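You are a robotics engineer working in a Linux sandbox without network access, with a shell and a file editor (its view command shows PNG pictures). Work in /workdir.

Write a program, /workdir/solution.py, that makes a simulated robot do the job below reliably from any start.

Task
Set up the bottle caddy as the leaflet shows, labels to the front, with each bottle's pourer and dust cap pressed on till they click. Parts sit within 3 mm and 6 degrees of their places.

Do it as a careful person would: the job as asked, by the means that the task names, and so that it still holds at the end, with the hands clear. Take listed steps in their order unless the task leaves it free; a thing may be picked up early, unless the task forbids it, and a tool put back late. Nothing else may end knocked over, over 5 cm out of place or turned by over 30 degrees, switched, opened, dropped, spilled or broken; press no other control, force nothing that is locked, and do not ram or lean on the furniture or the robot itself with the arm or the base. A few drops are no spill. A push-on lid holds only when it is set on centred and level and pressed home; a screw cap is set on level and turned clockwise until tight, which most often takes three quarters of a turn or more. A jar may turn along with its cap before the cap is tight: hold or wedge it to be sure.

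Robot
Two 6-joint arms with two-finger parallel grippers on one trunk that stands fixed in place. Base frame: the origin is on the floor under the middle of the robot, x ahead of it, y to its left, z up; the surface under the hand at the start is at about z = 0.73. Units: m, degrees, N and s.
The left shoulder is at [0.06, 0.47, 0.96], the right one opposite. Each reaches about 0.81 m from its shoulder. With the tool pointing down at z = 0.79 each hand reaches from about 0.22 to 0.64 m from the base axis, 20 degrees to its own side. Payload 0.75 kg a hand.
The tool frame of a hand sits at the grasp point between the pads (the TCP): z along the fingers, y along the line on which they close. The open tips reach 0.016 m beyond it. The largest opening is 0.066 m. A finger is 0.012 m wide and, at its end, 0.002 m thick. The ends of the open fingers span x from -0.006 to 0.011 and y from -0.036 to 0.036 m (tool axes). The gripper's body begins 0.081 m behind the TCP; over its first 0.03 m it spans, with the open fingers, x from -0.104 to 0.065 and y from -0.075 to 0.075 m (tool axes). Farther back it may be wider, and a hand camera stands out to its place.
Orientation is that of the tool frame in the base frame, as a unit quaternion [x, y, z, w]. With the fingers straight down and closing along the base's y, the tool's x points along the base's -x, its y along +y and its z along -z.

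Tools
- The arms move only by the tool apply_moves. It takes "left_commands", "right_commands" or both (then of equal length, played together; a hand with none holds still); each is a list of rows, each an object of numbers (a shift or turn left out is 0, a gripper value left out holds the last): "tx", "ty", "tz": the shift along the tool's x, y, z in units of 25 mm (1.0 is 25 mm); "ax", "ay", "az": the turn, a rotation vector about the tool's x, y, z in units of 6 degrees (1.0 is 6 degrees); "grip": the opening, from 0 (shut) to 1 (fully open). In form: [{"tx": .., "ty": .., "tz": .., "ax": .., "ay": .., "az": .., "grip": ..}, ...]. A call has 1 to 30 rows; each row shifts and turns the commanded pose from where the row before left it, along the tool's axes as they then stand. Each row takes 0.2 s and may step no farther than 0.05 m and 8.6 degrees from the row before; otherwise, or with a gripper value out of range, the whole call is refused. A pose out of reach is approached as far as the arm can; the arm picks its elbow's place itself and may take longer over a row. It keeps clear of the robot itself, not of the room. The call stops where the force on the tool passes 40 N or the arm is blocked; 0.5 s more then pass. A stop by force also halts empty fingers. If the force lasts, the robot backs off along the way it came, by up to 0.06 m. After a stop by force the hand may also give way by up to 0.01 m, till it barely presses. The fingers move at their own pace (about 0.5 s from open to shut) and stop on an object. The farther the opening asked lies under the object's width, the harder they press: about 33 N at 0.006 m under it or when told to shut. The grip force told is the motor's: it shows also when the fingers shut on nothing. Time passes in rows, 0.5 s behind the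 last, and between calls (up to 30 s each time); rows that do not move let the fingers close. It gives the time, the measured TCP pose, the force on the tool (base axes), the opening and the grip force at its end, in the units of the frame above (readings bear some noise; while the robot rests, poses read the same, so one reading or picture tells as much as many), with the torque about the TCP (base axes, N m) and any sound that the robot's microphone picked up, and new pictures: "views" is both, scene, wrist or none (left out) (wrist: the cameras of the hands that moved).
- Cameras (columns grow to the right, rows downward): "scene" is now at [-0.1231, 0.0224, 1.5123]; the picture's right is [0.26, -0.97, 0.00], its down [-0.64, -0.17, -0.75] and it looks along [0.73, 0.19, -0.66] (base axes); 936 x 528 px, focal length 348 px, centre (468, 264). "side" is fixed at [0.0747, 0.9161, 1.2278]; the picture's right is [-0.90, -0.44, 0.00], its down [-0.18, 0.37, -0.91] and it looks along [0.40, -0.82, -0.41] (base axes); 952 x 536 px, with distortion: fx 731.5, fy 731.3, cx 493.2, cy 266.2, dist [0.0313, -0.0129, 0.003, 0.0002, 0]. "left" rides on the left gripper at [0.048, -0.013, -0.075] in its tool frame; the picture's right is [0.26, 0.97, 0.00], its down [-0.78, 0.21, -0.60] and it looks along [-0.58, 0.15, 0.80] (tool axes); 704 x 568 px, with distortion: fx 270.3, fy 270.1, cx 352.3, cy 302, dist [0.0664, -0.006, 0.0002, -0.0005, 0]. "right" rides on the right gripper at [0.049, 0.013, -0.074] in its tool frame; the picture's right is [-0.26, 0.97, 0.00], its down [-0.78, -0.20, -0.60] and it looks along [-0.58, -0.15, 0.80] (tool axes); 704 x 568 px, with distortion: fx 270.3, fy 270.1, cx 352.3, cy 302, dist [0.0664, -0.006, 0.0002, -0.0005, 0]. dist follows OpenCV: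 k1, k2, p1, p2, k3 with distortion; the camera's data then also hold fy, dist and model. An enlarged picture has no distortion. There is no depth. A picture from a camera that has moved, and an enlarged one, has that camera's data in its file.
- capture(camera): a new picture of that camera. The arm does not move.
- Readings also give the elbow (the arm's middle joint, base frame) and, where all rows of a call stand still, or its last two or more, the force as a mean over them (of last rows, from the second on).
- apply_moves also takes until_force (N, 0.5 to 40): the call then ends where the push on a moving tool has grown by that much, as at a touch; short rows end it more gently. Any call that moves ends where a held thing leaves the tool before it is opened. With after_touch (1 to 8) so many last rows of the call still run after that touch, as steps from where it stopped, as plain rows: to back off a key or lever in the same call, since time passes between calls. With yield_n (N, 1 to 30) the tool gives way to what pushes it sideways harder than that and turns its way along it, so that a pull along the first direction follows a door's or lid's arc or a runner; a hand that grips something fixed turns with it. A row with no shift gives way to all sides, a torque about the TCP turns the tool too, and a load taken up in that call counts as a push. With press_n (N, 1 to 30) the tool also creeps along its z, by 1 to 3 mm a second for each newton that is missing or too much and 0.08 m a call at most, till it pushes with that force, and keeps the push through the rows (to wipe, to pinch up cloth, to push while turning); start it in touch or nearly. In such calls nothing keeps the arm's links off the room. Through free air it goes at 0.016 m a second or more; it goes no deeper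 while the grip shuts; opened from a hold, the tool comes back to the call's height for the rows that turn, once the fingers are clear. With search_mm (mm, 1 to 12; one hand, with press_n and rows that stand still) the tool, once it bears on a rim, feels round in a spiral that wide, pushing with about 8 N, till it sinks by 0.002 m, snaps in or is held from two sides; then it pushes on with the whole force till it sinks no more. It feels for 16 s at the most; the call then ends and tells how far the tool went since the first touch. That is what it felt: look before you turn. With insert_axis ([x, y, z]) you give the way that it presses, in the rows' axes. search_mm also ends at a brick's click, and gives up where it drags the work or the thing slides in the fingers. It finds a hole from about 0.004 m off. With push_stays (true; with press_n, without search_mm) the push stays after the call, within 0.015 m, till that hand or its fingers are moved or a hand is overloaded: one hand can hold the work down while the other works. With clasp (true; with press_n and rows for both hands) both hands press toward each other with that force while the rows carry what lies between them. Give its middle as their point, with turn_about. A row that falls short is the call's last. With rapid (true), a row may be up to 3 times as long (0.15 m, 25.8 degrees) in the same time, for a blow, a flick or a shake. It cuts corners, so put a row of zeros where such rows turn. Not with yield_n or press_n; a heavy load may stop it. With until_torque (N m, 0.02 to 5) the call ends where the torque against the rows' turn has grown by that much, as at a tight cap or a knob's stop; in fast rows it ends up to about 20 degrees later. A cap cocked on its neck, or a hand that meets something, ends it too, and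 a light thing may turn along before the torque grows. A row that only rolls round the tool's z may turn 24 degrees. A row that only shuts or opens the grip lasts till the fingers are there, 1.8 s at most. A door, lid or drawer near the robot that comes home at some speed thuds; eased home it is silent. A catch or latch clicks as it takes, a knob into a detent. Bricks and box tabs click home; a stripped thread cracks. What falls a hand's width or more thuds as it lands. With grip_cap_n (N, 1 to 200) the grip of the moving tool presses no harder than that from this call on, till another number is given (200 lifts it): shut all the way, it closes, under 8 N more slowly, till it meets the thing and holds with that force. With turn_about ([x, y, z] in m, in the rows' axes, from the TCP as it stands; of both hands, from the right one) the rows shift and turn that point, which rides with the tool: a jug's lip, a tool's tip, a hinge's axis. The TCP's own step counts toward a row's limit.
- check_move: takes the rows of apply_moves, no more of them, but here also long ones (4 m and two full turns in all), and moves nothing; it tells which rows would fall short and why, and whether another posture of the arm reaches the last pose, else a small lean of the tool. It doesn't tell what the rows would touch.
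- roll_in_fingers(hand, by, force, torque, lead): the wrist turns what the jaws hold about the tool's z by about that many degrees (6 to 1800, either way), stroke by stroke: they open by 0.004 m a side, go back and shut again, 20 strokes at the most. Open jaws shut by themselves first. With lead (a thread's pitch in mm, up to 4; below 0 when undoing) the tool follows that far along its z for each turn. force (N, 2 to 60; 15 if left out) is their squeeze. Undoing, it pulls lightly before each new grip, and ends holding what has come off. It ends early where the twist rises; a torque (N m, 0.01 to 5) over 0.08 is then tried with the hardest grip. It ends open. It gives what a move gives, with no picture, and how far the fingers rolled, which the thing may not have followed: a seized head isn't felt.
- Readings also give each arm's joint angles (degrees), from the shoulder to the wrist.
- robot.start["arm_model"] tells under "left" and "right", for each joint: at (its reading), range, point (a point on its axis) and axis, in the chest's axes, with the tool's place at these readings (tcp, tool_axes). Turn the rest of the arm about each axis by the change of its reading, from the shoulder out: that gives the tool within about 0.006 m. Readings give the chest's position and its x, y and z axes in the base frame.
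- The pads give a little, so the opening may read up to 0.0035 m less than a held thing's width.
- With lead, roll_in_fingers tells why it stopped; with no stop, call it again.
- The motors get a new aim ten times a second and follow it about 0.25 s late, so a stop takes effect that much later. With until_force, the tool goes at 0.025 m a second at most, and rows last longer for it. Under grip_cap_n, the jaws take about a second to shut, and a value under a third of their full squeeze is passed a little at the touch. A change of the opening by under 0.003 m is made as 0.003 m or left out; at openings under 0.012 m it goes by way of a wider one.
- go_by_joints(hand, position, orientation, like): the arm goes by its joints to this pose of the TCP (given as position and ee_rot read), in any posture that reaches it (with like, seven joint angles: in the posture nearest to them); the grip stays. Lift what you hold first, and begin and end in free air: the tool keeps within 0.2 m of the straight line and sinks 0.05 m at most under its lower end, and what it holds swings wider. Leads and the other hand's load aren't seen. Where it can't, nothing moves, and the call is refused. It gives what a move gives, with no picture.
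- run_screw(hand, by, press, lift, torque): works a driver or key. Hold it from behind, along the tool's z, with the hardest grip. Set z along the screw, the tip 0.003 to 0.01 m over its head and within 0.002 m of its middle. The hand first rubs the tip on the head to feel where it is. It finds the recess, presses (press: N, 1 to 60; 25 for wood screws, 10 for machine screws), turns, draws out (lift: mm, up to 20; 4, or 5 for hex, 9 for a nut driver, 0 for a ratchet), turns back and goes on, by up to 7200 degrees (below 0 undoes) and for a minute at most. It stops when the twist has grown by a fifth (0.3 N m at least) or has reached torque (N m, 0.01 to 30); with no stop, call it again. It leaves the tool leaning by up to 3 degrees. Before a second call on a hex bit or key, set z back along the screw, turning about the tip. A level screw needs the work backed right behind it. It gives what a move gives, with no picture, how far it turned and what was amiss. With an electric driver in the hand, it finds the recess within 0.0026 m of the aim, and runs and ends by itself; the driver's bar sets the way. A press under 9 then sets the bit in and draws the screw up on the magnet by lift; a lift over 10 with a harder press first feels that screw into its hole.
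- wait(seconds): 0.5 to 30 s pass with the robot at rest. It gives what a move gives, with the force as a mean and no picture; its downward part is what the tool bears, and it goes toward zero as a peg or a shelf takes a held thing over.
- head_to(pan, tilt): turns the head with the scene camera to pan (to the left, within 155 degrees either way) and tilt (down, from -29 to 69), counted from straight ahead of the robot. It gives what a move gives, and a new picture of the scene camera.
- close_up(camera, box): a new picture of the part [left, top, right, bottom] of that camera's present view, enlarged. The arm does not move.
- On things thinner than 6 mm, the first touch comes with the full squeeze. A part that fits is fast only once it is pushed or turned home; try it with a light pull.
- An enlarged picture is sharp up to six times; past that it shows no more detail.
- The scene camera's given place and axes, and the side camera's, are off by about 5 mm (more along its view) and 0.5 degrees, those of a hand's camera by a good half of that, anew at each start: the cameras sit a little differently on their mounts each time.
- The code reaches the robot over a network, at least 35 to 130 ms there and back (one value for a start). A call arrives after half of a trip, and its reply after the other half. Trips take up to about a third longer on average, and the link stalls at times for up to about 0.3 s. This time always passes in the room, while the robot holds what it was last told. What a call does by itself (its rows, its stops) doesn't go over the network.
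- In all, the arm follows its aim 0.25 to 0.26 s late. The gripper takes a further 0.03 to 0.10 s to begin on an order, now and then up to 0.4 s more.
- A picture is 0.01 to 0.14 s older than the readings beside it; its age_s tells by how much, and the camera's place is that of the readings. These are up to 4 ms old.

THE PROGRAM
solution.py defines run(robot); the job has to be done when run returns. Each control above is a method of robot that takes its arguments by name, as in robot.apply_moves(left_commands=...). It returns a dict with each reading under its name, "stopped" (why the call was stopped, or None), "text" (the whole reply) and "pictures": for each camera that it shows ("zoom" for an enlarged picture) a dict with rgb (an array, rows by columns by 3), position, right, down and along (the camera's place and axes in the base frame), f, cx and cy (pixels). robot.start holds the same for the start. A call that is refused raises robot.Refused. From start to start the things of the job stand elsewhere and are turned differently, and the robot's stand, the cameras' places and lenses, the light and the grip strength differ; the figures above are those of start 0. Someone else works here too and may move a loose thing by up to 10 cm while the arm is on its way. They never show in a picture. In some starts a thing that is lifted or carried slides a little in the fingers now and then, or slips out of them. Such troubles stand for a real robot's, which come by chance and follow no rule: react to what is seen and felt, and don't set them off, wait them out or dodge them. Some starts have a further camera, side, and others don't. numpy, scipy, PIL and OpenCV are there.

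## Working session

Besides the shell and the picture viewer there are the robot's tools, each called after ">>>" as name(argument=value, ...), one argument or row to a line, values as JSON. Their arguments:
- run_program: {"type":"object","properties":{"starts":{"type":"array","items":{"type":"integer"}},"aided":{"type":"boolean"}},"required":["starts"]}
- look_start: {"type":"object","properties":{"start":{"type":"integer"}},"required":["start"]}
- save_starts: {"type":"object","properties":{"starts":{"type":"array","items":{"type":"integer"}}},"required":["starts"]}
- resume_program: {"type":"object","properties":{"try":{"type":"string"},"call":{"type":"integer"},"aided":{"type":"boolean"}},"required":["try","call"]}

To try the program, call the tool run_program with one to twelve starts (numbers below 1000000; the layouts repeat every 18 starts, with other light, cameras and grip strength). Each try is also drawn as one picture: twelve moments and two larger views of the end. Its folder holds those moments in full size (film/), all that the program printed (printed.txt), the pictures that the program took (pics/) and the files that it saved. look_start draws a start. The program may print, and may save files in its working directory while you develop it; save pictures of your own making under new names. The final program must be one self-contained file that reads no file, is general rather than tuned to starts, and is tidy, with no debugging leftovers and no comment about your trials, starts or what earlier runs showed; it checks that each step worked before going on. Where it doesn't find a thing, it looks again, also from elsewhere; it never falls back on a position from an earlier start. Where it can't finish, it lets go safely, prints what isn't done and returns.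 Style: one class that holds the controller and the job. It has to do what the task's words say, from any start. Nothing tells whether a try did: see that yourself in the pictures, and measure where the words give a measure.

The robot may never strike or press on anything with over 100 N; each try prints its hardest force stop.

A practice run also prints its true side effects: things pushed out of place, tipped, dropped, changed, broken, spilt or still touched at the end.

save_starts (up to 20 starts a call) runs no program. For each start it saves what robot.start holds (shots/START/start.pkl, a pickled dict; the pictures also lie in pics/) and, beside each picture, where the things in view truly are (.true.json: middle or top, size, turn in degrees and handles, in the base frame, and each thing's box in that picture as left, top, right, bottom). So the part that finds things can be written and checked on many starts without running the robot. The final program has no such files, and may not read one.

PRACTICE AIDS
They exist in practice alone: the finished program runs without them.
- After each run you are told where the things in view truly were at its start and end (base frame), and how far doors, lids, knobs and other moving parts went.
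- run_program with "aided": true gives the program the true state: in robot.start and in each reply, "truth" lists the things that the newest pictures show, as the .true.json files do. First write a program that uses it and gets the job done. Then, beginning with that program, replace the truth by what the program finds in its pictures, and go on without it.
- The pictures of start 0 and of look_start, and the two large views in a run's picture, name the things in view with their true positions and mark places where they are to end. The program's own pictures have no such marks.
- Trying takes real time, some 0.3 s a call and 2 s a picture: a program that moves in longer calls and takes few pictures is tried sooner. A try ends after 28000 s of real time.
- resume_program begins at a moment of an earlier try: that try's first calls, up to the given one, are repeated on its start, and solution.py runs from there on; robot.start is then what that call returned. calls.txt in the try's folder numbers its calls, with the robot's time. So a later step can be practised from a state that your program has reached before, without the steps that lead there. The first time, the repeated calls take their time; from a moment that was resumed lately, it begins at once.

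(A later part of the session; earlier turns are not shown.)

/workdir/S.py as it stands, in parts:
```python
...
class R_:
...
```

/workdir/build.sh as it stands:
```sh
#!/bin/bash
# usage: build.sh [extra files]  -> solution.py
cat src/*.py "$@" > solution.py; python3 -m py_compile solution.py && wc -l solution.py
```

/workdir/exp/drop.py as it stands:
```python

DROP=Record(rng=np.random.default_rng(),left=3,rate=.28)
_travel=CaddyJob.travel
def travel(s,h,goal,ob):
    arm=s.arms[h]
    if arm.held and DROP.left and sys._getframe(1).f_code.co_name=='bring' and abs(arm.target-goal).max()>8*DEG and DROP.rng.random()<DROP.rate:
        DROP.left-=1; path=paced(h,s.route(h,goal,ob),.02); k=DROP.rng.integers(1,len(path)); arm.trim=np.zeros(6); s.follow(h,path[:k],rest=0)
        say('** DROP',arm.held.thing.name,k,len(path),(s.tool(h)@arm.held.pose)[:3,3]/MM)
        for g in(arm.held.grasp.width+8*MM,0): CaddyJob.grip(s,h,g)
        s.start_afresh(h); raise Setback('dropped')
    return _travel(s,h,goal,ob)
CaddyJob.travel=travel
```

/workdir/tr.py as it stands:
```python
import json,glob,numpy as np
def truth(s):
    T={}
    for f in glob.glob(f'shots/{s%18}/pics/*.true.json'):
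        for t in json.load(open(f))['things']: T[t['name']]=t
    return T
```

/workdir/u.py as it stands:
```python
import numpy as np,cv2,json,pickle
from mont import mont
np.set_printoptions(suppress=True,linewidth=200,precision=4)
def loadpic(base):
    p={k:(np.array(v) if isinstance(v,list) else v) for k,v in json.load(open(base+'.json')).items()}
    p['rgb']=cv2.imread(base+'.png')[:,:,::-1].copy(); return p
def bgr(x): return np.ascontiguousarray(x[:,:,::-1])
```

```bash
cd /workdir && ./build.sh exp/dev.py exp/drop.py && rm -rf runs/014_* && df -h /workdir | tail -1
```

```text
1843 solution.py
/dev/vda        252G  2.6G   79G   4% /
```

>>> run_program(
  starts=[140,141,142,143,144,145,146,147,148,149],
  aided=true,
)

```text
start 140: the program ran to its end; ended at 6743 s after 2765 calls; force stops 0; side effects: none; picture: runs/017_start140/film.png
truly, at the start (base frame, m): bottle caddy middle [0.557, -0.004, 0.748], turned -107.0 degrees; square vermouth bottle middle [0.662, 0.328, 0.794], turned -64.0 degrees; square red bitter bottle middle [0.49, 0.235, 0.794], turned -72.0 degrees; square pimento dram bottle middle [0.606, 0.238, 0.794], turned -117.0 degrees; large thimble measure middle [0.303, 0.266, 0.75], turned 67.0 degrees; small thimble measure middle [0.35, -0.043, 0.745], turned 100.0 degrees; green pourer middle [0.55, -0.255, 0.774], turned -92.0 degrees; green dust cap middle [0.651, -0.344, 0.737], turned -139.0 degrees; red pourer middle [0.61, -0.256, 0.774], turned -92.0 degrees; red dust cap middle [0.39, -0.308, 0.742], turned -62.0 degrees; yellow pourer middle [0.49, -0.253, 0.774], turned -92.0 degrees; yellow dust cap middle [0.45, -0.325, 0.737], turned 54.0 degrees; pourer holder middle [0.55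, -0.255, 0.742], turned -92.0 degrees
truly, at the end (base frame, m): bottle caddy middle [0.557, -0.004, 0.748], turned -107.0 degrees; square vermouth bottle middle [0.595, 0.196, 0.768], turned -26.0 degrees; square red bitter bottle middle [0.588, 0.096, 0.804], turned 74.0 degrees; square pimento dram bottle middle [0.66, 0.016, 0.766], turned -142.0 degrees; large thimble measure middle [0.303, 0.266, 0.75], turned 67.0 degrees; small thimble measure middle [0.35, -0.043, 0.745], turned 100.0 degrees; green pourer middle [0.55, -0.255, 0.774], turned -92.0 degrees; green dust cap middle [0.651, -0.344, 0.737], turned -139.0 degrees; red pourer middle [0.61, -0.256, 0.774], turned -92.0 degrees; red dust cap middle [0.39, -0.308, 0.742], turned -62.0 degrees; yellow pourer middle [0.49, -0.253, 0.774], turned -92.0 degrees; yellow dust cap middle [0.45, -0.325, 0.737], turned 54.0 degrees; green mailer left inner wall middle [0.305, -0.723, 0.731], turned to 0.0 degrees (shut 90.0, open 0.0); green mailer left wall top middle [0.305, -0.753, 0.731], turned to 0.0 degrees (shut 90.0, open 0.0); cherry pick middle [0.445, 0.539, 0.753], turned -90.0 degrees; green mailer left front ear middle [0.22, -0.789, 0.731], turned to -0.0 degrees (shut 90.0, open 0.0)
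truly, parts that move: green mailer left inner wall turns from 90 (shut) to 0 (open) degrees: 0 at the start, 0 to 0 on the way, 0 at the end; green mailer left wall top turns from 90 (shut) to 0 (open) degrees: 0 at the start, 0 to 0 on the way, 0 at the end; green mailer left front ear turns from 90 (shut) to 0 (open) degrees: -0 at the start, -0 to -0 on the way, -0 at the end; green mailer left outer wall turns from 90 (shut) to 0 (open) degrees: -0 at the start, -0 to -0 on the way, -0 at the end
Trying again: dropped.
Trying again: no grip brings the yellow bottle to its place.
Trying again: dropped.
Trying again: the fingers missed the red bottle.
Trying again: dropped.
Trying again: the green bottle isn't found.
Trying again: the yellow bottle isn't found.
Trying again: the yellow bottle isn't found.
Trying again: the fingers missed the red bottle.
Trying again: the fingers missed the red bottle.
Trying again: the green bottle isn't found.
Trying again: the green bottle isn't found.
Trying again: the yellow bottle isn't found.
Trying again: the yellow bottle isn't found.
Trying again: the fingers missed the red bottle.
Trying again: the fingers missed the red bottle.
Trying again: the green bottle isn't found.
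Trying again: the green bottle isn't found.
Trying again: the yellow bottle isn't found.
Trying again: the yellow bottle isn't found.
Trying again: the fingers missed the red bottle.
Trying again: the fingers missed the red bottle.
Trying again: the green bottle isn't found.
Not done: red bottle, yellow bottle, green pourer, red pourer, yellow pourer, green cap, red cap, yellow cap, large measure, small measure.
calls 2765 sim 6716.1 real 12561 cpu 4715

start 141: the program ran to its end; ended at 4805 s after 2308 calls; force stops 0; side effects: none; picture: runs/017_start141/film.png
truly, at the start (base frame, m): bottle caddy middle [0.57, 0.019, 0.748], turned -92.0 degrees; square vermouth bottle middle [0.459, 0.338, 0.794], turned 88.0 degrees; square red bitter bottle middle [0.454, 0.179, 0.794], turned -44.0 degrees; square pimento dram bottle middle [0.558, 0.232, 0.794], turned 7.0 degrees; large thimble measure middle [0.42, 0.031, 0.75], turned -24.0 degrees; small thimble measure middle [0.443, -0.031, 0.745], turned -40.0 degrees; green pourer middle [0.474, -0.202, 0.774], turned -87.0 degrees; green dust cap middle [0.611, -0.287, 0.742], turned -59.0 degrees; red pourer middle [0.534, -0.199, 0.774], turned -87.0 degrees; red dust cap middle [0.334, -0.205, 0.742], turned -114.0 degrees; yellow pourer middle [0.414, -0.205, 0.774], turned -87.0 degrees; yellow dust cap middle [0.616, -0.248, 0.742], turned -60.0 degrees; pourer holder middle [0.474, -0.202, 0.742], turned -87.0 degrees
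truly, at the end (base frame, m): bottle caddy middle [0.57, 0.019, 0.748], turned -92.0 degrees; square vermouth bottle middle [0.574, 0.124, 0.804], turned -93.0 degrees; square red bitter bottle middle [0.584, -0.011, 0.789], turned 156.0 degrees; square pimento dram bottle middle [0.471, 0.096, 0.769], turned -102.0 degrees; large thimble measure middle [0.42, 0.031, 0.75], turned -24.0 degrees; small thimble measure middle [0.443, -0.031, 0.745], turned -40.0 degrees; green pourer middle [0.474, -0.202, 0.774], turned -87.0 degrees; green dust cap middle [0.611, -0.287, 0.742], turned -59.0 degrees; red pourer middle [0.534, -0.199, 0.774], turned -87.0 degrees; red dust cap middle [0.334, -0.205, 0.742], turned -114.0 degrees; yellow pourer middle [0.414, -0.205, 0.774], turned -87.0 degrees; yellow dust cap middle [0.616, -0.248, 0.742], turned -60.0 degrees; green mailer left inner wall middle [0.255, -0.673, 0.731], turned to 0.0 degrees (shut 90.0, open 0.0); green mailer left wall top middle [0.255, -0.703, 0.731], turned to 0.0 degrees (shut 90.0, open 0.0); cherry pick middle [0.395, 0.589, 0.753], turned -90.0 degrees; green mailer left outer wall middle [0.255, -0.734, 0.731], turned to -0.0 degrees (shut 90.0, open 0.0)
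truly, parts that move: green mailer left inner wall turns from 90 (shut) to 0 (open) degrees: 0 at the start, 0 to 0 on the way, 0 at the end; green mailer left wall top turns from 90 (shut) to 0 (open) degrees: 0 at the start, 0 to 0 on the way, 0 at the end; green mailer left outer wall turns from 90 (shut) to 0 (open) degrees: -0 at the start, -0 to -0 on the way, -0 at the end; green mailer left front ear turns from 90 (shut) to 0 (open) degrees: -0 at the start, -0 to -0 on the way, -0 at the end
Trying again: the right arm stopped: stopped in row 12 (right hand): the held thing left the tool; the commanded pose is now the measured one.
Trying again: the yellow bottle isn't found.
Trying again: dropped.
Trying again: the red bottle isn't found.
Trying again: the yellow bottle isn't found.
Trying again: the yellow bottle isn't found.
Trying again: the red bottle isn't found.
Trying again: the fingers missed the red bottle.
Trying again: the yellow bottle isn't found.
Trying again: the yellow bottle isn't found.
Trying again: the red bottle isn't found.
Trying again: the red bottle needs another grip.
Trying again: the yellow bottle isn't found.
Trying again: the yellow bottle isn't found.
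Trying again: the red bottle isn't found.
Trying again: the red bottle isn't found.
Not done: red bottle, yellow bottle, green pourer, red pourer, yellow pourer, green cap, red cap, yellow cap, large measure, small measure.
calls 2308 sim 4770.8 real 9053 cpu 3044

start 142: the program ran to its end; ended at 695 s after 371 calls; force stops 0; side effects: none; picture: runs/017_start142/film.png
truly, at the start (base frame, m): bottle caddy middle [0.535, 0.023, 0.748], turned -89.0 degrees; square vermouth bottle middle [0.568, 0.377, 0.794], turned -24.0 degrees; square red bitter bottle middle [0.409, 0.211, 0.794], turned 41.0 degrees; square pimento dram bottle middle [0.482, 0.223, 0.794], turned -89.0 degrees; large thimble measure middle [0.414, 0.036, 0.75], turned -157.0 degrees; small thimble measure middle [0.559, 0.23, 0.745], turned 66.0 degrees; green pourer middle [0.533, -0.188, 0.774], turned -94.0 degrees; green dust cap middle [0.67, -0.214, 0.742], turned -69.0 degrees; red pourer middle [0.593, -0.192, 0.774], turned -94.0 degrees; red dust cap middle [0.409, -0.238, 0.737], turned -96.0 degrees; yellow pourer middle [0.473, -0.183, 0.774], turned -94.0 degrees; yellow dust cap middle [0.405, -0.177, 0.742], turned -67.0 degrees; pourer holder middle [0.533, -0.188, 0.742], turned -94.0 degrees
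truly, at the end (base frame, m): bottle caddy middle [0.535, 0.023, 0.748], turned -89.0 degrees; square vermouth bottle middle [0.533, 0.128, 0.804], turned -87.0 degrees; square red bitter bottle middle [0.535, 0.058, 0.804], turned -88.0 degrees; square pimento dram bottle middle [0.536, -0.013, 0.804], turned -87.0 degrees; large thimble measure middle [0.414, 0.036, 0.75], turned -157.0 degrees; small thimble measure middle [0.559, 0.23, 0.745], turned 66.0 degrees; green pourer middle [0.284, -0.08, 0.749], turned -54.0 degrees; green dust cap middle [0.67, -0.214, 0.742], turned -69.0 degrees; red pourer middle [0.535, 0.058, 0.884], turned -121.0 degrees; red dust cap middle [0.409, -0.238, 0.737], turned -96.0 degrees; yellow pourer middle [0.536, -0.013, 0.884], turned -32.0 degrees; yellow dust cap middle [0.405, -0.177, 0.742], turned -67.0 degrees; green mailer left inner wall middle [0.255, -0.673, 0.731], turned to 0.0 degrees (shut 90.0, open 0.0); green mailer left wall top middle [0.255, -0.703, 0.731], turned to 0.0 degrees (shut 90.0, open 0.0); cherry pick middle [0.395, 0.589, 0.753], turned -90.0 degrees; green mailer left outer wall middle [0.255, -0.734, 0.731], turned to -0.0 degrees (shut 90.0, open 0.0)
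truly, parts that move: green mailer left inner wall turns from 90 (shut) to 0 (open) degrees: 0 at the start, 0 to 0 on the way, 0 at the end; green mailer left wall top turns from 90 (shut) to 0 (open) degrees: 0 at the start, 0 to 0 on the way, 0 at the end; green mailer left outer wall turns from 90 (shut) to 0 (open) degrees: -0 at the start, -0 to -0 on the way, -0 at the end; green mailer left front ear turns from 90 (shut) to 0 (open) degrees: -0 at the start, -0 to -0 on the way, -0 at the end
Trying again: dropped.
Trying again: no grip brings the green pourer to its place.
Trying again: no grip brings the green pourer to its place.
Trying again: no grip brings the green pourer to its place.
Trying again: no grip brings the green pourer to its place.
Trying again: no grip brings the green pourer to its place.
Trying again: no grip brings the green pourer to its place.
Trying again: no grip brings the green pourer to its place.
Not done: green pourer, green cap, red cap, yellow cap, large measure, small measure.
calls 371 sim 682.5 real 1459 cpu 137

start 143: the program ran to its end; ended at 864 s after 351 calls; force stops 0; side effects: none; picture: runs/017_start143/film.png
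truly, at the start (base frame, m): bottle caddy middle [0.562, -0.04, 0.748], turned -90.0 degrees; square vermouth bottle middle [0.573, 0.261, 0.794], turned -89.0 degrees; square red bitter bottle middle [0.379, 0.172, 0.794], turned -89.0 degrees; square pimento dram bottle middle [0.579, 0.16, 0.794], turned -91.0 degrees; large thimble measure middle [0.499, 0.19, 0.75], turned 117.0 degrees; small thimble measure middle [0.355, -0.122, 0.745], turned -116.0 degrees; green pourer middle [0.388, -0.263, 0.774], turned -78.0 degrees; green dust cap middle [0.56, -0.227, 0.742], turned -118.0 degrees; red pourer middle [0.447, -0.251, 0.774], turned -78.0 degrees; red dust cap middle [0.583, -0.339, 0.742], turned -68.0 degrees; yellow pourer middle [0.33, -0.275, 0.774], turned -78.0 degrees; yellow dust cap middle [0.549, -0.386, 0.737], turned 8.0 degrees; pourer holder middle [0.388, -0.263, 0.742], turned -78.0 degrees; leaflet middle [0.748, 0.015, 0.863], turned -91.0 degrees
truly, at the end (base frame, m): bottle caddy middle [0.562, -0.04, 0.748], turned -90.0 degrees; square vermouth bottle middle [0.561, 0.066, 0.804], turned -90.0 degrees; square red bitter bottle middle [0.561, -0.005, 0.804], turned -88.0 degrees; square pimento dram bottle middle [0.562, -0.075, 0.804], turned -90.0 degrees; large thimble measure middle [0.499, 0.19, 0.75], turned 117.0 degrees; small thimble measure middle [0.355, -0.122, 0.745], turned -116.0 degrees; green pourer middle [0.388, -0.263, 0.774], turned -78.0 degrees; green dust cap middle [0.56, -0.227, 0.742], turned -118.0 degrees; red pourer middle [0.447, -0.251, 0.774], turned -78.0 degrees; red dust cap middle [0.583, -0.339, 0.742], turned -68.0 degrees; yellow pourer middle [0.33, -0.275, 0.774], turned -78.0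 degrees; yellow dust cap middle [0.549, -0.386, 0.737], turned 8.0 degrees; cherry pick middle [0.395, 0.489, 0.753], turned -90.0 degrees; green mailer left inner wall middle [0.255, -0.773, 0.731], turned to 0.0 degrees (shut 90.0, open 0.0); garnish rest middle [0.395, 0.465, 0.743], turned -90.0 degrees; green mailer left wall top middle [0.255, -0.803, 0.731], turned to 0.0 degrees (shut 90.0, open 0.0)
truly, parts that move: green mailer left inner wall turns from 90 (shut) to 0 (open) degrees: 0 at the start, 0 to 0 on the way, 0 at the end; green mailer left wall top turns from 90 (shut) to 0 (open) degrees: 0 at the start, 0 to 0 on the way, 0 at the end; green mailer left outer wall turns from 90 (shut) to 0 (open) degrees: -0 at the start, -0 to -0 on the way, -0 at the end; green mailer left front ear turns from 90 (shut) to 0 (open) degrees: -0 at the start, -0 to -0 on the way, -0 at the end
Trying again: dropped.
Trying again: the yellow bottle isn't found.
Trying again: the yellow bottle isn't found.
Trying again: the yellow bottle isn't found.
Trying again: no grip brings the yellow bottle to its place.
Trying again: no grip brings the yellow bottle to its place.
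Trying again: no grip brings the yellow bottle to its place.
Trying again: no grip brings the yellow bottle to its place.
Not done: yellow bottle, green pourer, red pourer, yellow pourer, green cap, red cap, yellow cap, large measure, small measure.
calls 351 sim 850.6 real 1611 cpu 226

start 144: the program ran to its end; ended at 1132 s after 505 calls; force stops 0; side effects: none; picture: runs/017_start144/film.png
truly, at the start (base frame, m): bottle caddy middle [0.448, 0.142, 0.748], turned 60.0 degrees; square vermouth bottle middle [0.602, 0.471, 0.794], turned -88.0 degrees; square red bitter bottle middle [0.444, 0.417, 0.794], turned -142.0 degrees; square pimento dram bottle middle [0.557, 0.353, 0.794], turned -61.0 degrees; large thimble measure middle [0.349, 0.409, 0.75], turned 94.0 degrees; small thimble measure middle [0.613, 0.151, 0.745], turned -15.0 degrees; green pourer middle [0.544, -0.088, 0.774], turned -94.0 degrees; green dust cap middle [0.644, -0.192, 0.742], turned -79.0 degrees; red pourer middle [0.604, -0.092, 0.774], turned -94.0 degrees; red dust cap middle [0.405, -0.064, 0.737], turned 116.0 degrees; yellow pourer middle [0.484, -0.084, 0.774], turned -94.0 degrees; yellow dust cap middle [0.422, -0.188, 0.742], turned -112.0 degrees; pourer holder middle [0.544, -0.088, 0.742], turned -94.0 degrees
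truly, at the end (base frame, m): bottle caddy middle [0.448, 0.142, 0.748], turned 60.0 degrees; square vermouth bottle middle [0.396, 0.051, 0.804], turned 59.0 degrees; square red bitter bottle middle [0.43, 0.113, 0.804], turned 60.0 degrees; square pimento dram bottle middle [0.466, 0.172, 0.804], turned 61.0 degrees; large thimble measure middle [0.349, 0.409, 0.75], turned 94.0 degrees; small thimble measure middle [0.613, 0.151, 0.745], turned -15.0 degrees; green pourer middle [0.396, 0.051, 0.884], turned -64.0 degrees; green dust cap middle [0.644, -0.192, 0.742], turned -79.0 degrees; red pourer middle [0.437, -0.038, 0.745], turned -61.0 degrees; red dust cap middle [0.395, -0.072, 0.737], turned -141.0 degrees; yellow pourer middle [0.466, 0.172, 0.884], turned -67.0 degrees; yellow dust cap middle [0.422, -0.188, 0.742], turned -112.0 degrees; green mailer left wall top middle [0.255, -0.603, 0.731], turned to 0.0 degrees (shut 90.0, open 0.0); green mailer left inner wall middle [0.255, -0.573, 0.731], turned to 0.0 degrees (shut 90.0, open 0.0); green mailer left outer wall middle [0.255, -0.634, 0.731], turned to -0.0 degrees (shut 90.0, open 0.0); green mailer left front ear middle [0.17, -0.639, 0.731], turned to -0.0 degrees (shut 90.0, open 0.0)
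truly, parts that move: green mailer left wall top turns from 90 (shut) to 0 (open) degrees: 0 at the start, 0 to 0 on the way, 0 at the end; green mailer left inner wall turns from 90 (shut) to 0 (open) degrees: 0 at the start, 0 to 0 on the way, 0 at the end; green mailer left outer wall turns from 90 (shut) to 0 (open) degrees: -0 at the start, -0 to -0 on the way, -0 at the end; green mailer left back ear turns from 90 (shut) to 0 (open) degrees: 0 at the start, 0 to 0 on the way, 0 at the end; green mailer left front ear turns from 90 (shut) to 0 (open) degrees: -0 at the start, -0 to -0 on the way, -0 at the end; green mailer left lid wing turns from 90 (shut) to 0 (open) degrees: 0 at the start, 0 to 0 on the way, 0 at the end
Trying again: dropped.
Trying again: the yellow pourer needs another grip.
Trying again: dropped.
Trying again: no grip brings the red pourer to its place.
Trying again: dropped.
Trying again: the yellow pourer isn't found.
Trying again: no grip brings the red pourer to its place.
Trying again: no grip brings the red pourer to its place.
Trying again: the yellow pourer isn't found.
Trying again: no grip brings the red pourer to its place.
Trying again: no grip brings the red pourer to its place.
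Trying again: no grip brings the red pourer to its place.
Trying again: no grip brings the red pourer to its place.
Not done: red pourer, green cap, red cap, yellow cap, large measure, small measure.
calls 505 sim 1124.7 real 1977 cpu 235

start 145: the program ran to its end; ended at 1150 s after 591 calls; force stops 0; side effects: none; picture: runs/017_start145/film.png
truly, at the start (base frame, m): bottle caddy middle [0.521, 0.017, 0.748], turned -60.0 degrees; square vermouth bottle middle [0.65, 0.317, 0.794], turned -90.0 degrees; square red bitter bottle middle [0.429, 0.23, 0.794], turned -112.0 degrees; square pimento dram bottle middle [0.564, 0.28, 0.794], turned -71.0 degrees; large thimble measure middle [0.274, 0.051, 0.75], turned 93.0 degrees; small thimble measure middle [0.497, 0.359, 0.745], turned -121.0 degrees; green pourer middle [0.494, -0.194, 0.774], turned -89.0 degrees; green dust cap middle [0.63, -0.22, 0.742], turned -113.0 degrees; red pourer middle [0.554, -0.193, 0.774], turned -89.0 degrees; red dust cap middle [0.348, -0.252, 0.742], turned -117.0 degrees; yellow pourer middle [0.434, -0.195, 0.774], turned -89.0 degrees; yellow dust cap middle [0.584, -0.3, 0.742], turned -117.0 degrees; pourer holder middle [0.494, -0.194, 0.742], turned -89.0 degrees
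truly, at the end (base frame, m): bottle caddy middle [0.521, 0.017, 0.748], turned -60.0 degrees; square vermouth bottle middle [0.467, 0.109, 0.804], turned -60.0 degrees; square red bitter bottle middle [0.504, 0.048, 0.804], turned -61.0 degrees; square pimento dram bottle middle [0.538, -0.012, 0.804], turned -59.0 degrees; large thimble measure middle [0.274, 0.051, 0.75], turned 93.0 degrees; small thimble measure middle [0.497, 0.359, 0.745], turned -121.0 degrees; green pourer middle [0.467, 0.109, 0.884], turned -45.0 degrees; green dust cap middle [0.63, -0.22, 0.742], turned -113.0 degrees; red pourer middle [0.521, -0.128, 0.745], turned -174.0 degrees; red dust cap middle [0.348, -0.252, 0.742], turned -117.0 degrees; yellow pourer middle [0.538, -0.012, 0.884], turned 146.0 degrees; yellow dust cap middle [0.584, -0.3, 0.742], turned -117.0 degrees; green mailer left inner wall middle [0.255, -0.673, 0.731], turned to 0.0 degrees (shut 90.0, open 0.0); green mailer left wall top middle [0.255, -0.703, 0.731], turned to 0.0 degrees (shut 90.0, open 0.0); cherry pick middle [0.395, 0.589, 0.753], turned -90.0 degrees; green mailer left outer wall middle [0.255, -0.734, 0.731], turned to -0.0 degrees (shut 90.0, open 0.0)
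truly, parts that move: green mailer left inner wall turns from 90 (shut) to 0 (open) degrees: 0 at the start, 0 to 0 on the way, 0 at the end; green mailer left wall top turns from 90 (shut) to 0 (open) degrees: 0 at the start, 0 to 0 on the way, 0 at the end; green mailer left outer wall turns from 90 (shut) to 0 (open) degrees: -0 at the start, -0 to -0 on the way, -0 at the end; green mailer left front ear turns from 90 (shut) to 0 (open) degrees: -0 at the start, -0 to -0 on the way, -0 at the end
Trying again: dropped.
Trying again: the red bottle isn't where it was.
Trying again: no grip brings the green bottle to its place.
Trying again: no grip brings the green bottle to its place.
Trying again: dropped.
Trying again: the red bottle isn't where it was.
Trying again: the red bottle isn't where it was.
Trying again: dropped.
Trying again: no grip brings the red pourer to its place.
Trying again: no grip brings the red pourer to its place.
Trying again: no grip brings the red pourer to its place.
Trying again: no grip brings the red pourer to its place.
Trying again: no grip brings the red pourer to its place.
Trying again: no grip brings the red pourer to its place.
Trying again: no grip brings the red pourer to its place.
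Not done: red pourer, green cap, red cap, yellow cap, large measure, small measure.
calls 591 sim 1139.3 real 2207 cpu 308

start 146: the program ran to its end; ended at 1578 s after 630 calls; force stops 0; side effects: none; picture: runs/017_start146/film.png
truly, at the start (base frame, m): bottle caddy middle [0.549, -0.055, 0.748], turned -68.0 degrees; square vermouth bottle middle [0.587, 0.252, 0.794], turned -117.0 degrees; square red bitter bottle middle [0.486, 0.176, 0.794], turned 99.0 degrees; square pimento dram bottle middle [0.565, 0.169, 0.794], turned -118.0 degrees; large thimble measure middle [0.656, 0.255, 0.75], turned -115.0 degrees; small thimble measure middle [0.289, 0.092, 0.745], turned -111.0 degrees; green pourer middle [0.53, -0.275, 0.774], turned -93.0 degrees; green dust cap middle [0.731, -0.325, 0.742], turned -70.0 degrees; red pourer middle [0.59, -0.278, 0.774], turned -93.0 degrees; red dust cap middle [0.429, -0.362, 0.737], turned -92.0 degrees; yellow pourer middle [0.47, -0.272, 0.774], turned -93.0 degrees; yellow dust cap middle [0.498, -0.341, 0.742], turned -96.0 degrees; pourer holder middle [0.53, -0.275, 0.742], turned -93.0 degrees; kumquat middle [0.445, 0.42, 0.751], turned -90.0 degrees
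truly, at the end (base frame, m): bottle caddy middle [0.549, -0.055, 0.748], turned -68.0 degrees; square vermouth bottle middle [0.51, 0.042, 0.804], turned -68.0 degrees; square red bitter bottle middle [0.537, -0.023, 0.804], turned -68.0 degrees; square pimento dram bottle middle [0.398, 0.084, 0.753], turned 111.0 degrees; large thimble measure middle [0.656, 0.255, 0.75], turned -115.0 degrees; small thimble measure middle [0.289, 0.092, 0.745], turned -111.0 degrees; green pourer middle [0.53, -0.275, 0.774], turned -93.0 degrees; green dust cap middle [0.731, -0.325, 0.742], turned -70.0 degrees; red pourer middle [0.59, -0.278, 0.774], turned -93.0 degrees; red dust cap middle [0.429, -0.362, 0.737], turned -92.0 degrees; yellow pourer middle [0.47, -0.272, 0.774], turned -93.0 degrees; yellow dust cap middle [0.498, -0.341, 0.742], turned -96.0 degrees; green mailer left inner wall middle [0.305, -0.773, 0.731], turned to 0.0 degrees (shut 90.0, open 0.0); cherry pick middle [0.445, 0.489, 0.753], turned -90.0 degrees; green mailer left wall top middle [0.305, -0.803, 0.731], turned to 0.0 degrees (shut 90.0, open 0.0); garnish rest middle [0.445, 0.465, 0.743], turned -90.0 degrees
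truly, parts that move: green mailer left inner wall turns from 90 (shut) to 0 (open) degrees: 0 at the start, 0 to 0 on the way, 0 at the end; green mailer left wall top turns from 90 (shut) to 0 (open) degrees: 0 at the start, 0 to 0 on the way, 0 at the end; green mailer left front ear turns from 90 (shut) to 0 (open) degrees: -0 at the start, -0 to -0 on the way, -0 at the end; green mailer left outer wall turns from 90 (shut) to 0 (open) degrees: -0 at the start, -0 to -0 on the way, -0 at the end
Trying again: dropped.
Trying again: the yellow bottle isn't found.
Trying again: the yellow bottle isn't found.
Trying again: the yellow bottle isn't found.
Trying again: the yellow bottle isn't found.
Trying again: the yellow bottle isn't where it was.
Trying again: the yellow bottle isn't found.
Trying again: the yellow bottle isn't found.
Not done: yellow bottle, green pourer, red pourer, yellow pourer, green cap, red cap, yellow cap, large measure, small measure.
calls 630 sim 1573.6 real 2734 cpu 499

start 147: the program ran to its end; ended at 536 s after 258 calls; force stops 0; side effects: none; picture: runs/017_start147/film.png
truly, at the start (base frame, m): bottle caddy middle [0.513, 0.041, 0.748], turned -94.0 degrees; square vermouth bottle middle [0.51, 0.39, 0.794], turned -129.0 degrees; square red bitter bottle middle [0.49, 0.291, 0.794], turned -96.0 degrees; square pimento dram bottle middle [0.58, 0.307, 0.794], turned -112.0 degrees; large thimble measure middle [0.339, 0.146, 0.75], turned 175.0 degrees; small thimble measure middle [0.391, -0.05, 0.745], turned -131.0 degrees; green pourer middle [0.483, -0.166, 0.774], turned -88.0 degrees; green dust cap middle [0.63, -0.219, 0.737], turned -169.0 degrees; red pourer middle [0.543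, -0.164, 0.774], turned -88.0 degrees; red dust cap middle [0.354, -0.214, 0.742], turned -107.0 degrees; yellow pourer middle [0.423, -0.169, 0.774], turned -88.0 degrees; yellow dust cap middle [0.469, -0.251, 0.737], turned 106.0 degrees; pourer holder middle [0.483, -0.166, 0.742], turned -88.0 degrees; leaflet middle [0.739, 0.041, 0.863], turned -83.0 degrees; kumquat middle [0.395, 0.52, 0.751], turned -90.0 degrees
truly, at the end (base frame, m): bottle caddy middle [0.513, 0.041, 0.748], turned -94.0 degrees; square vermouth bottle middle [0.52, 0.145, 0.804], turned -94.0 degrees; square red bitter bottle middle [0.518, 0.061, 0.816], turned -94.0 degrees; square pimento dram bottle middle [0.51, 0.006, 0.804], turned -94.0 degrees; large thimble measure middle [0.339, 0.146, 0.75], turned 175.0 degrees; small thimble measure middle [0.391, -0.05, 0.745], turned -131.0 degrees; green pourer middle [0.483, -0.166, 0.774], turned -88.0 degrees; green dust cap middle [0.63, -0.219, 0.737], turned -169.0 degrees; red pourer middle [0.543, -0.164, 0.774], turned -88.0 degrees; red dust cap middle [0.354, -0.214, 0.742], turned -107.0 degrees; yellow pourer middle [0.423, -0.169, 0.774], turned -88.0 degrees; yellow dust cap middle [0.469, -0.251, 0.737], turned 106.0 degrees; green mailer left inner wall middle [0.255, -0.673, 0.731], turned to 0.0 degrees (shut 90.0, open 0.0); green mailer left wall top middle [0.255, -0.703, 0.731], turned to 0.0 degrees (shut 90.0, open 0.0); cherry pick middle [0.395, 0.589, 0.753], turned -90.0 degrees; green mailer left outer wall middle [0.255, -0.734, 0.731], turned to -0.0 degrees (shut 90.0, open 0.0)
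truly, parts that move: green mailer left inner wall turns from 90 (shut) to 0 (open) degrees: 0 at the start, 0 to 0 on the way, 0 at the end; green mailer left wall top turns from 90 (shut) to 0 (open) degrees: 0 at the start, 0 to 0 on the way, 0 at the end; green mailer left outer wall turns from 90 (shut) to 0 (open) degrees: -0 at the start, -0 to -0 on the way, -0 at the end; green mailer left front ear turns from 90 (shut) to 0 (open) degrees: -0 at the start, -0 to -0 on the way, -0 at the end
Trying again: dropped.
Trying again: no grip brings the red bottle to its place.
Trying again: no grip brings the red bottle to its place.
Trying again: no grip brings the red bottle to its place.
Trying again: no grip brings the red bottle to its place.
Trying again: no grip brings the red bottle to its place.
Trying again: no grip brings the red bottle to its place.
Trying again: no grip brings the red bottle to its place.
Not done: red bottle, green pourer, red pourer, yellow pourer, green cap, red cap, yellow cap, large measure, small measure.
calls 258 sim 522.3 real 1253 cpu 175

start 148: the program ran to its end; ended at 1424 s after 855 calls; force stops 0; side effects: none; picture: runs/017_start148/film.png
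truly, at the start (base frame, m): bottle caddy middle [0.509, 0.159, 0.748], turned -92.0 degrees; square vermouth bottle middle [0.577, 0.484, 0.794], turned -124.0 degrees; square red bitter bottle middle [0.352, 0.352, 0.794], turned 143.0 degrees; square pimento dram bottle middle [0.46, 0.428, 0.794], turned -18.0 degrees; large thimble measure middle [0.61, 0.086, 0.75], turned 39.0 degrees; small thimble measure middle [0.624, 0.287, 0.745], turned -94.0 degrees; green pourer middle [0.497, -0.074, 0.774], turned -82.0 degrees; green dust cap middle [0.56, -0.158, 0.737], turned 163.0 degrees; red pourer middle [0.557, -0.065, 0.774], turned -82.0 degrees; red dust cap middle [0.505, -0.214, 0.742], turned -116.0 degrees; yellow pourer middle [0.438, -0.082, 0.774], turned -82.0 degrees; yellow dust cap middle [0.631, -0.091, 0.742], turned -114.0 degrees; pourer holder middle [0.497, -0.074, 0.742], turned -82.0 degrees
truly, at the end (base frame, m): bottle caddy middle [0.509, 0.159, 0.748], turned -92.0 degrees; square vermouth bottle middle [0.513, 0.264, 0.804], turned -93.0 degrees; square red bitter bottle middle [0.511, 0.194, 0.804], turned -92.0 degrees; square pimento dram bottle middle [0.507, 0.124, 0.804], turned -93.0 degrees; large thimble measure middle [0.522, 0.065, 0.774], turned 132.0 degrees; small thimble measure middle [0.488, 0.023, 0.769], turned -127.0 degrees; green pourer middle [0.513, 0.264, 0.884], turned -19.0 degrees; green dust cap middle [0.513, 0.264, 0.916], turned 140.0 degrees; red pourer middle [0.511, 0.194, 0.884], turned -18.0 degrees; red dust cap middle [0.511, 0.194, 0.916], turned -52.0 degrees; yellow pourer middle [0.507, 0.124, 0.884], turned -83.0 degrees; yellow dust cap middle [0.507, 0.124, 0.916], turned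 -67.0 degrees; green mailer left inner wall middle [0.255, -0.573, 0.731], turned to 0.0 degrees (shut 90.0, open 0.0); green mailer left wall top middle [0.255, -0.603, 0.731], turned to 0.0 degrees (shut 90.0, open 0.0); green mailer left outer wall middle [0.255, -0.634, 0.731], turned to -0.0 degrees (shut 90.0, open 0.0); green mailer left front ear middle [0.17, -0.639, 0.731], turned to -0.0 degrees (shut 90.0, open 0.0)
truly, parts that move: green mailer left inner wall turns from 90 (shut) to 0 (open) degrees: 0 at the start, 0 to 0 on the way, 0 at the end; green mailer left wall top turns from 90 (shut) to 0 (open) degrees: 0 at the start, 0 to 0 on the way, 0 at the end; green mailer left outer wall turns from 90 (shut) to 0 (open) degrees: -0 at the start, -0 to -0 on the way, -0 at the end; green mailer left back ear turns from 90 (shut) to 0 (open) degrees: 0 at the start, 0 to 0 on the way, 0 at the end; green mailer left front ear turns from 90 (shut) to 0 (open) degrees: -0 at the start, -0 to -0 on the way, -0 at the end; green mailer left lid wing turns from 90 (shut) to 0 (open) degrees: 0 at the start, 0 to 0 on the way, 0 at the end
Trying again: dropped.
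Trying again: dropped.
Trying again: dropped.
Trying again: the yellow cap isn't where it was.
The caddy is set up.
calls 855 sim 1423.8 real 2556 cpu 179

start 149: the program ran to its end; ended at 1419 s after 832 calls; force stops 0; side effects: none; picture: runs/017_start149/film.png
truly, at the start (base frame, m): bottle caddy middle [0.474, 0.031, 0.748], turned -87.0 degrees; square vermouth bottle middle [0.516, 0.391, 0.794], turned 115.0 degrees; square red bitter bottle middle [0.429, 0.238, 0.794], turned 104.0 degrees; square pimento dram bottle middle [0.545, 0.249, 0.794], turned -125.0 degrees; large thimble measure middle [0.429, 0.319, 0.75], turned 34.0 degrees; small thimble measure middle [0.584, 0.016, 0.745], turned 38.0 degrees; green pourer middle [0.492, -0.197, 0.774], turned -82.0 degrees; green dust cap middle [0.683, -0.255, 0.742], turned -118.0 degrees; red pourer middle [0.552, -0.189, 0.774], turned -82.0 degrees; red dust cap middle [0.384, -0.129, 0.742], turned -83.0 degrees; yellow pourer middle [0.433, -0.206, 0.774], turned -82.0 degrees; yellow dust cap middle [0.633, -0.271, 0.742], turned -98.0 degrees; pourer holder middle [0.492, -0.197, 0.742], turned -82.0 degrees; leaflet middle [0.77, 0.041, 0.863], turned -93.0 degrees; kumquat middle [0.395, 0.52, 0.751], turned -90.0 degrees; black spill tray middle [0.51, 0.525, 0.736], turned -90.0 degrees
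truly, at the end (base frame, m): bottle caddy middle [0.474, 0.031, 0.748], turned -87.0 degrees; square vermouth bottle middle [0.468, 0.136, 0.804], turned -87.0 degrees; square red bitter bottle middle [0.472, 0.067, 0.804], turned -87.0 degrees; square pimento dram bottle middle [0.475, -0.005, 0.804], turned -87.0 degrees; large thimble measure middle [0.496, -0.063, 0.774], turned -71.0 degrees; small thimble measure middle [0.465, -0.107, 0.769], turned 35.0 degrees; green pourer middle [0.468, 0.136, 0.884], turned -30.0 degrees; green dust cap middle [0.468, 0.136, 0.916], turned -45.0 degrees; red pourer middle [0.472, 0.067, 0.884], turned -134.0 degrees; red dust cap middle [0.472, 0.067, 0.916], turned -68.0 degrees; yellow pourer middle [0.475, -0.005, 0.884], turned -13.0 degrees; yellow dust cap middle [0.475, -0.005, 0.916], turned -81.0 degrees; green mailer left inner wall middle [0.255, -0.673, 0.731], turned to 0.0 degrees (shut 90.0, open 0.0); green mailer left wall top middle [0.255, -0.703, 0.731], turned to 0.0 degrees (shut 90.0, open 0.0); cherry pick middle [0.395, 0.589, 0.753], turned -90.0 degrees; green mailer left outer wall middle [0.255, -0.734, 0.731], turned to -0.0 degrees (shut 90.0, open 0.0)
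truly, parts that move: green mailer left inner wall turns from 90 (shut) to 0 (open) degrees: 0 at the start, 0 to 0 on the way, 0 at the end; green mailer left wall top turns from 90 (shut) to 0 (open) degrees: 0 at the start, 0 to 0 on the way, 0 at the end; green mailer left outer wall turns from 90 (shut) to 0 (open) degrees: -0 at the start, -0 to -0 on the way, -0 at the end; green mailer left front ear turns from 90 (shut) to 0 (open) degrees: -0 at the start, -0 to -0 on the way, -0 at the end
Trying again: the small measure isn't where it was.
Trying again: dropped.
Trying again: dropped.
Trying again: dropped.
The caddy is set up.
calls 832 sim 1418.3 real 2534 cpu 207
```

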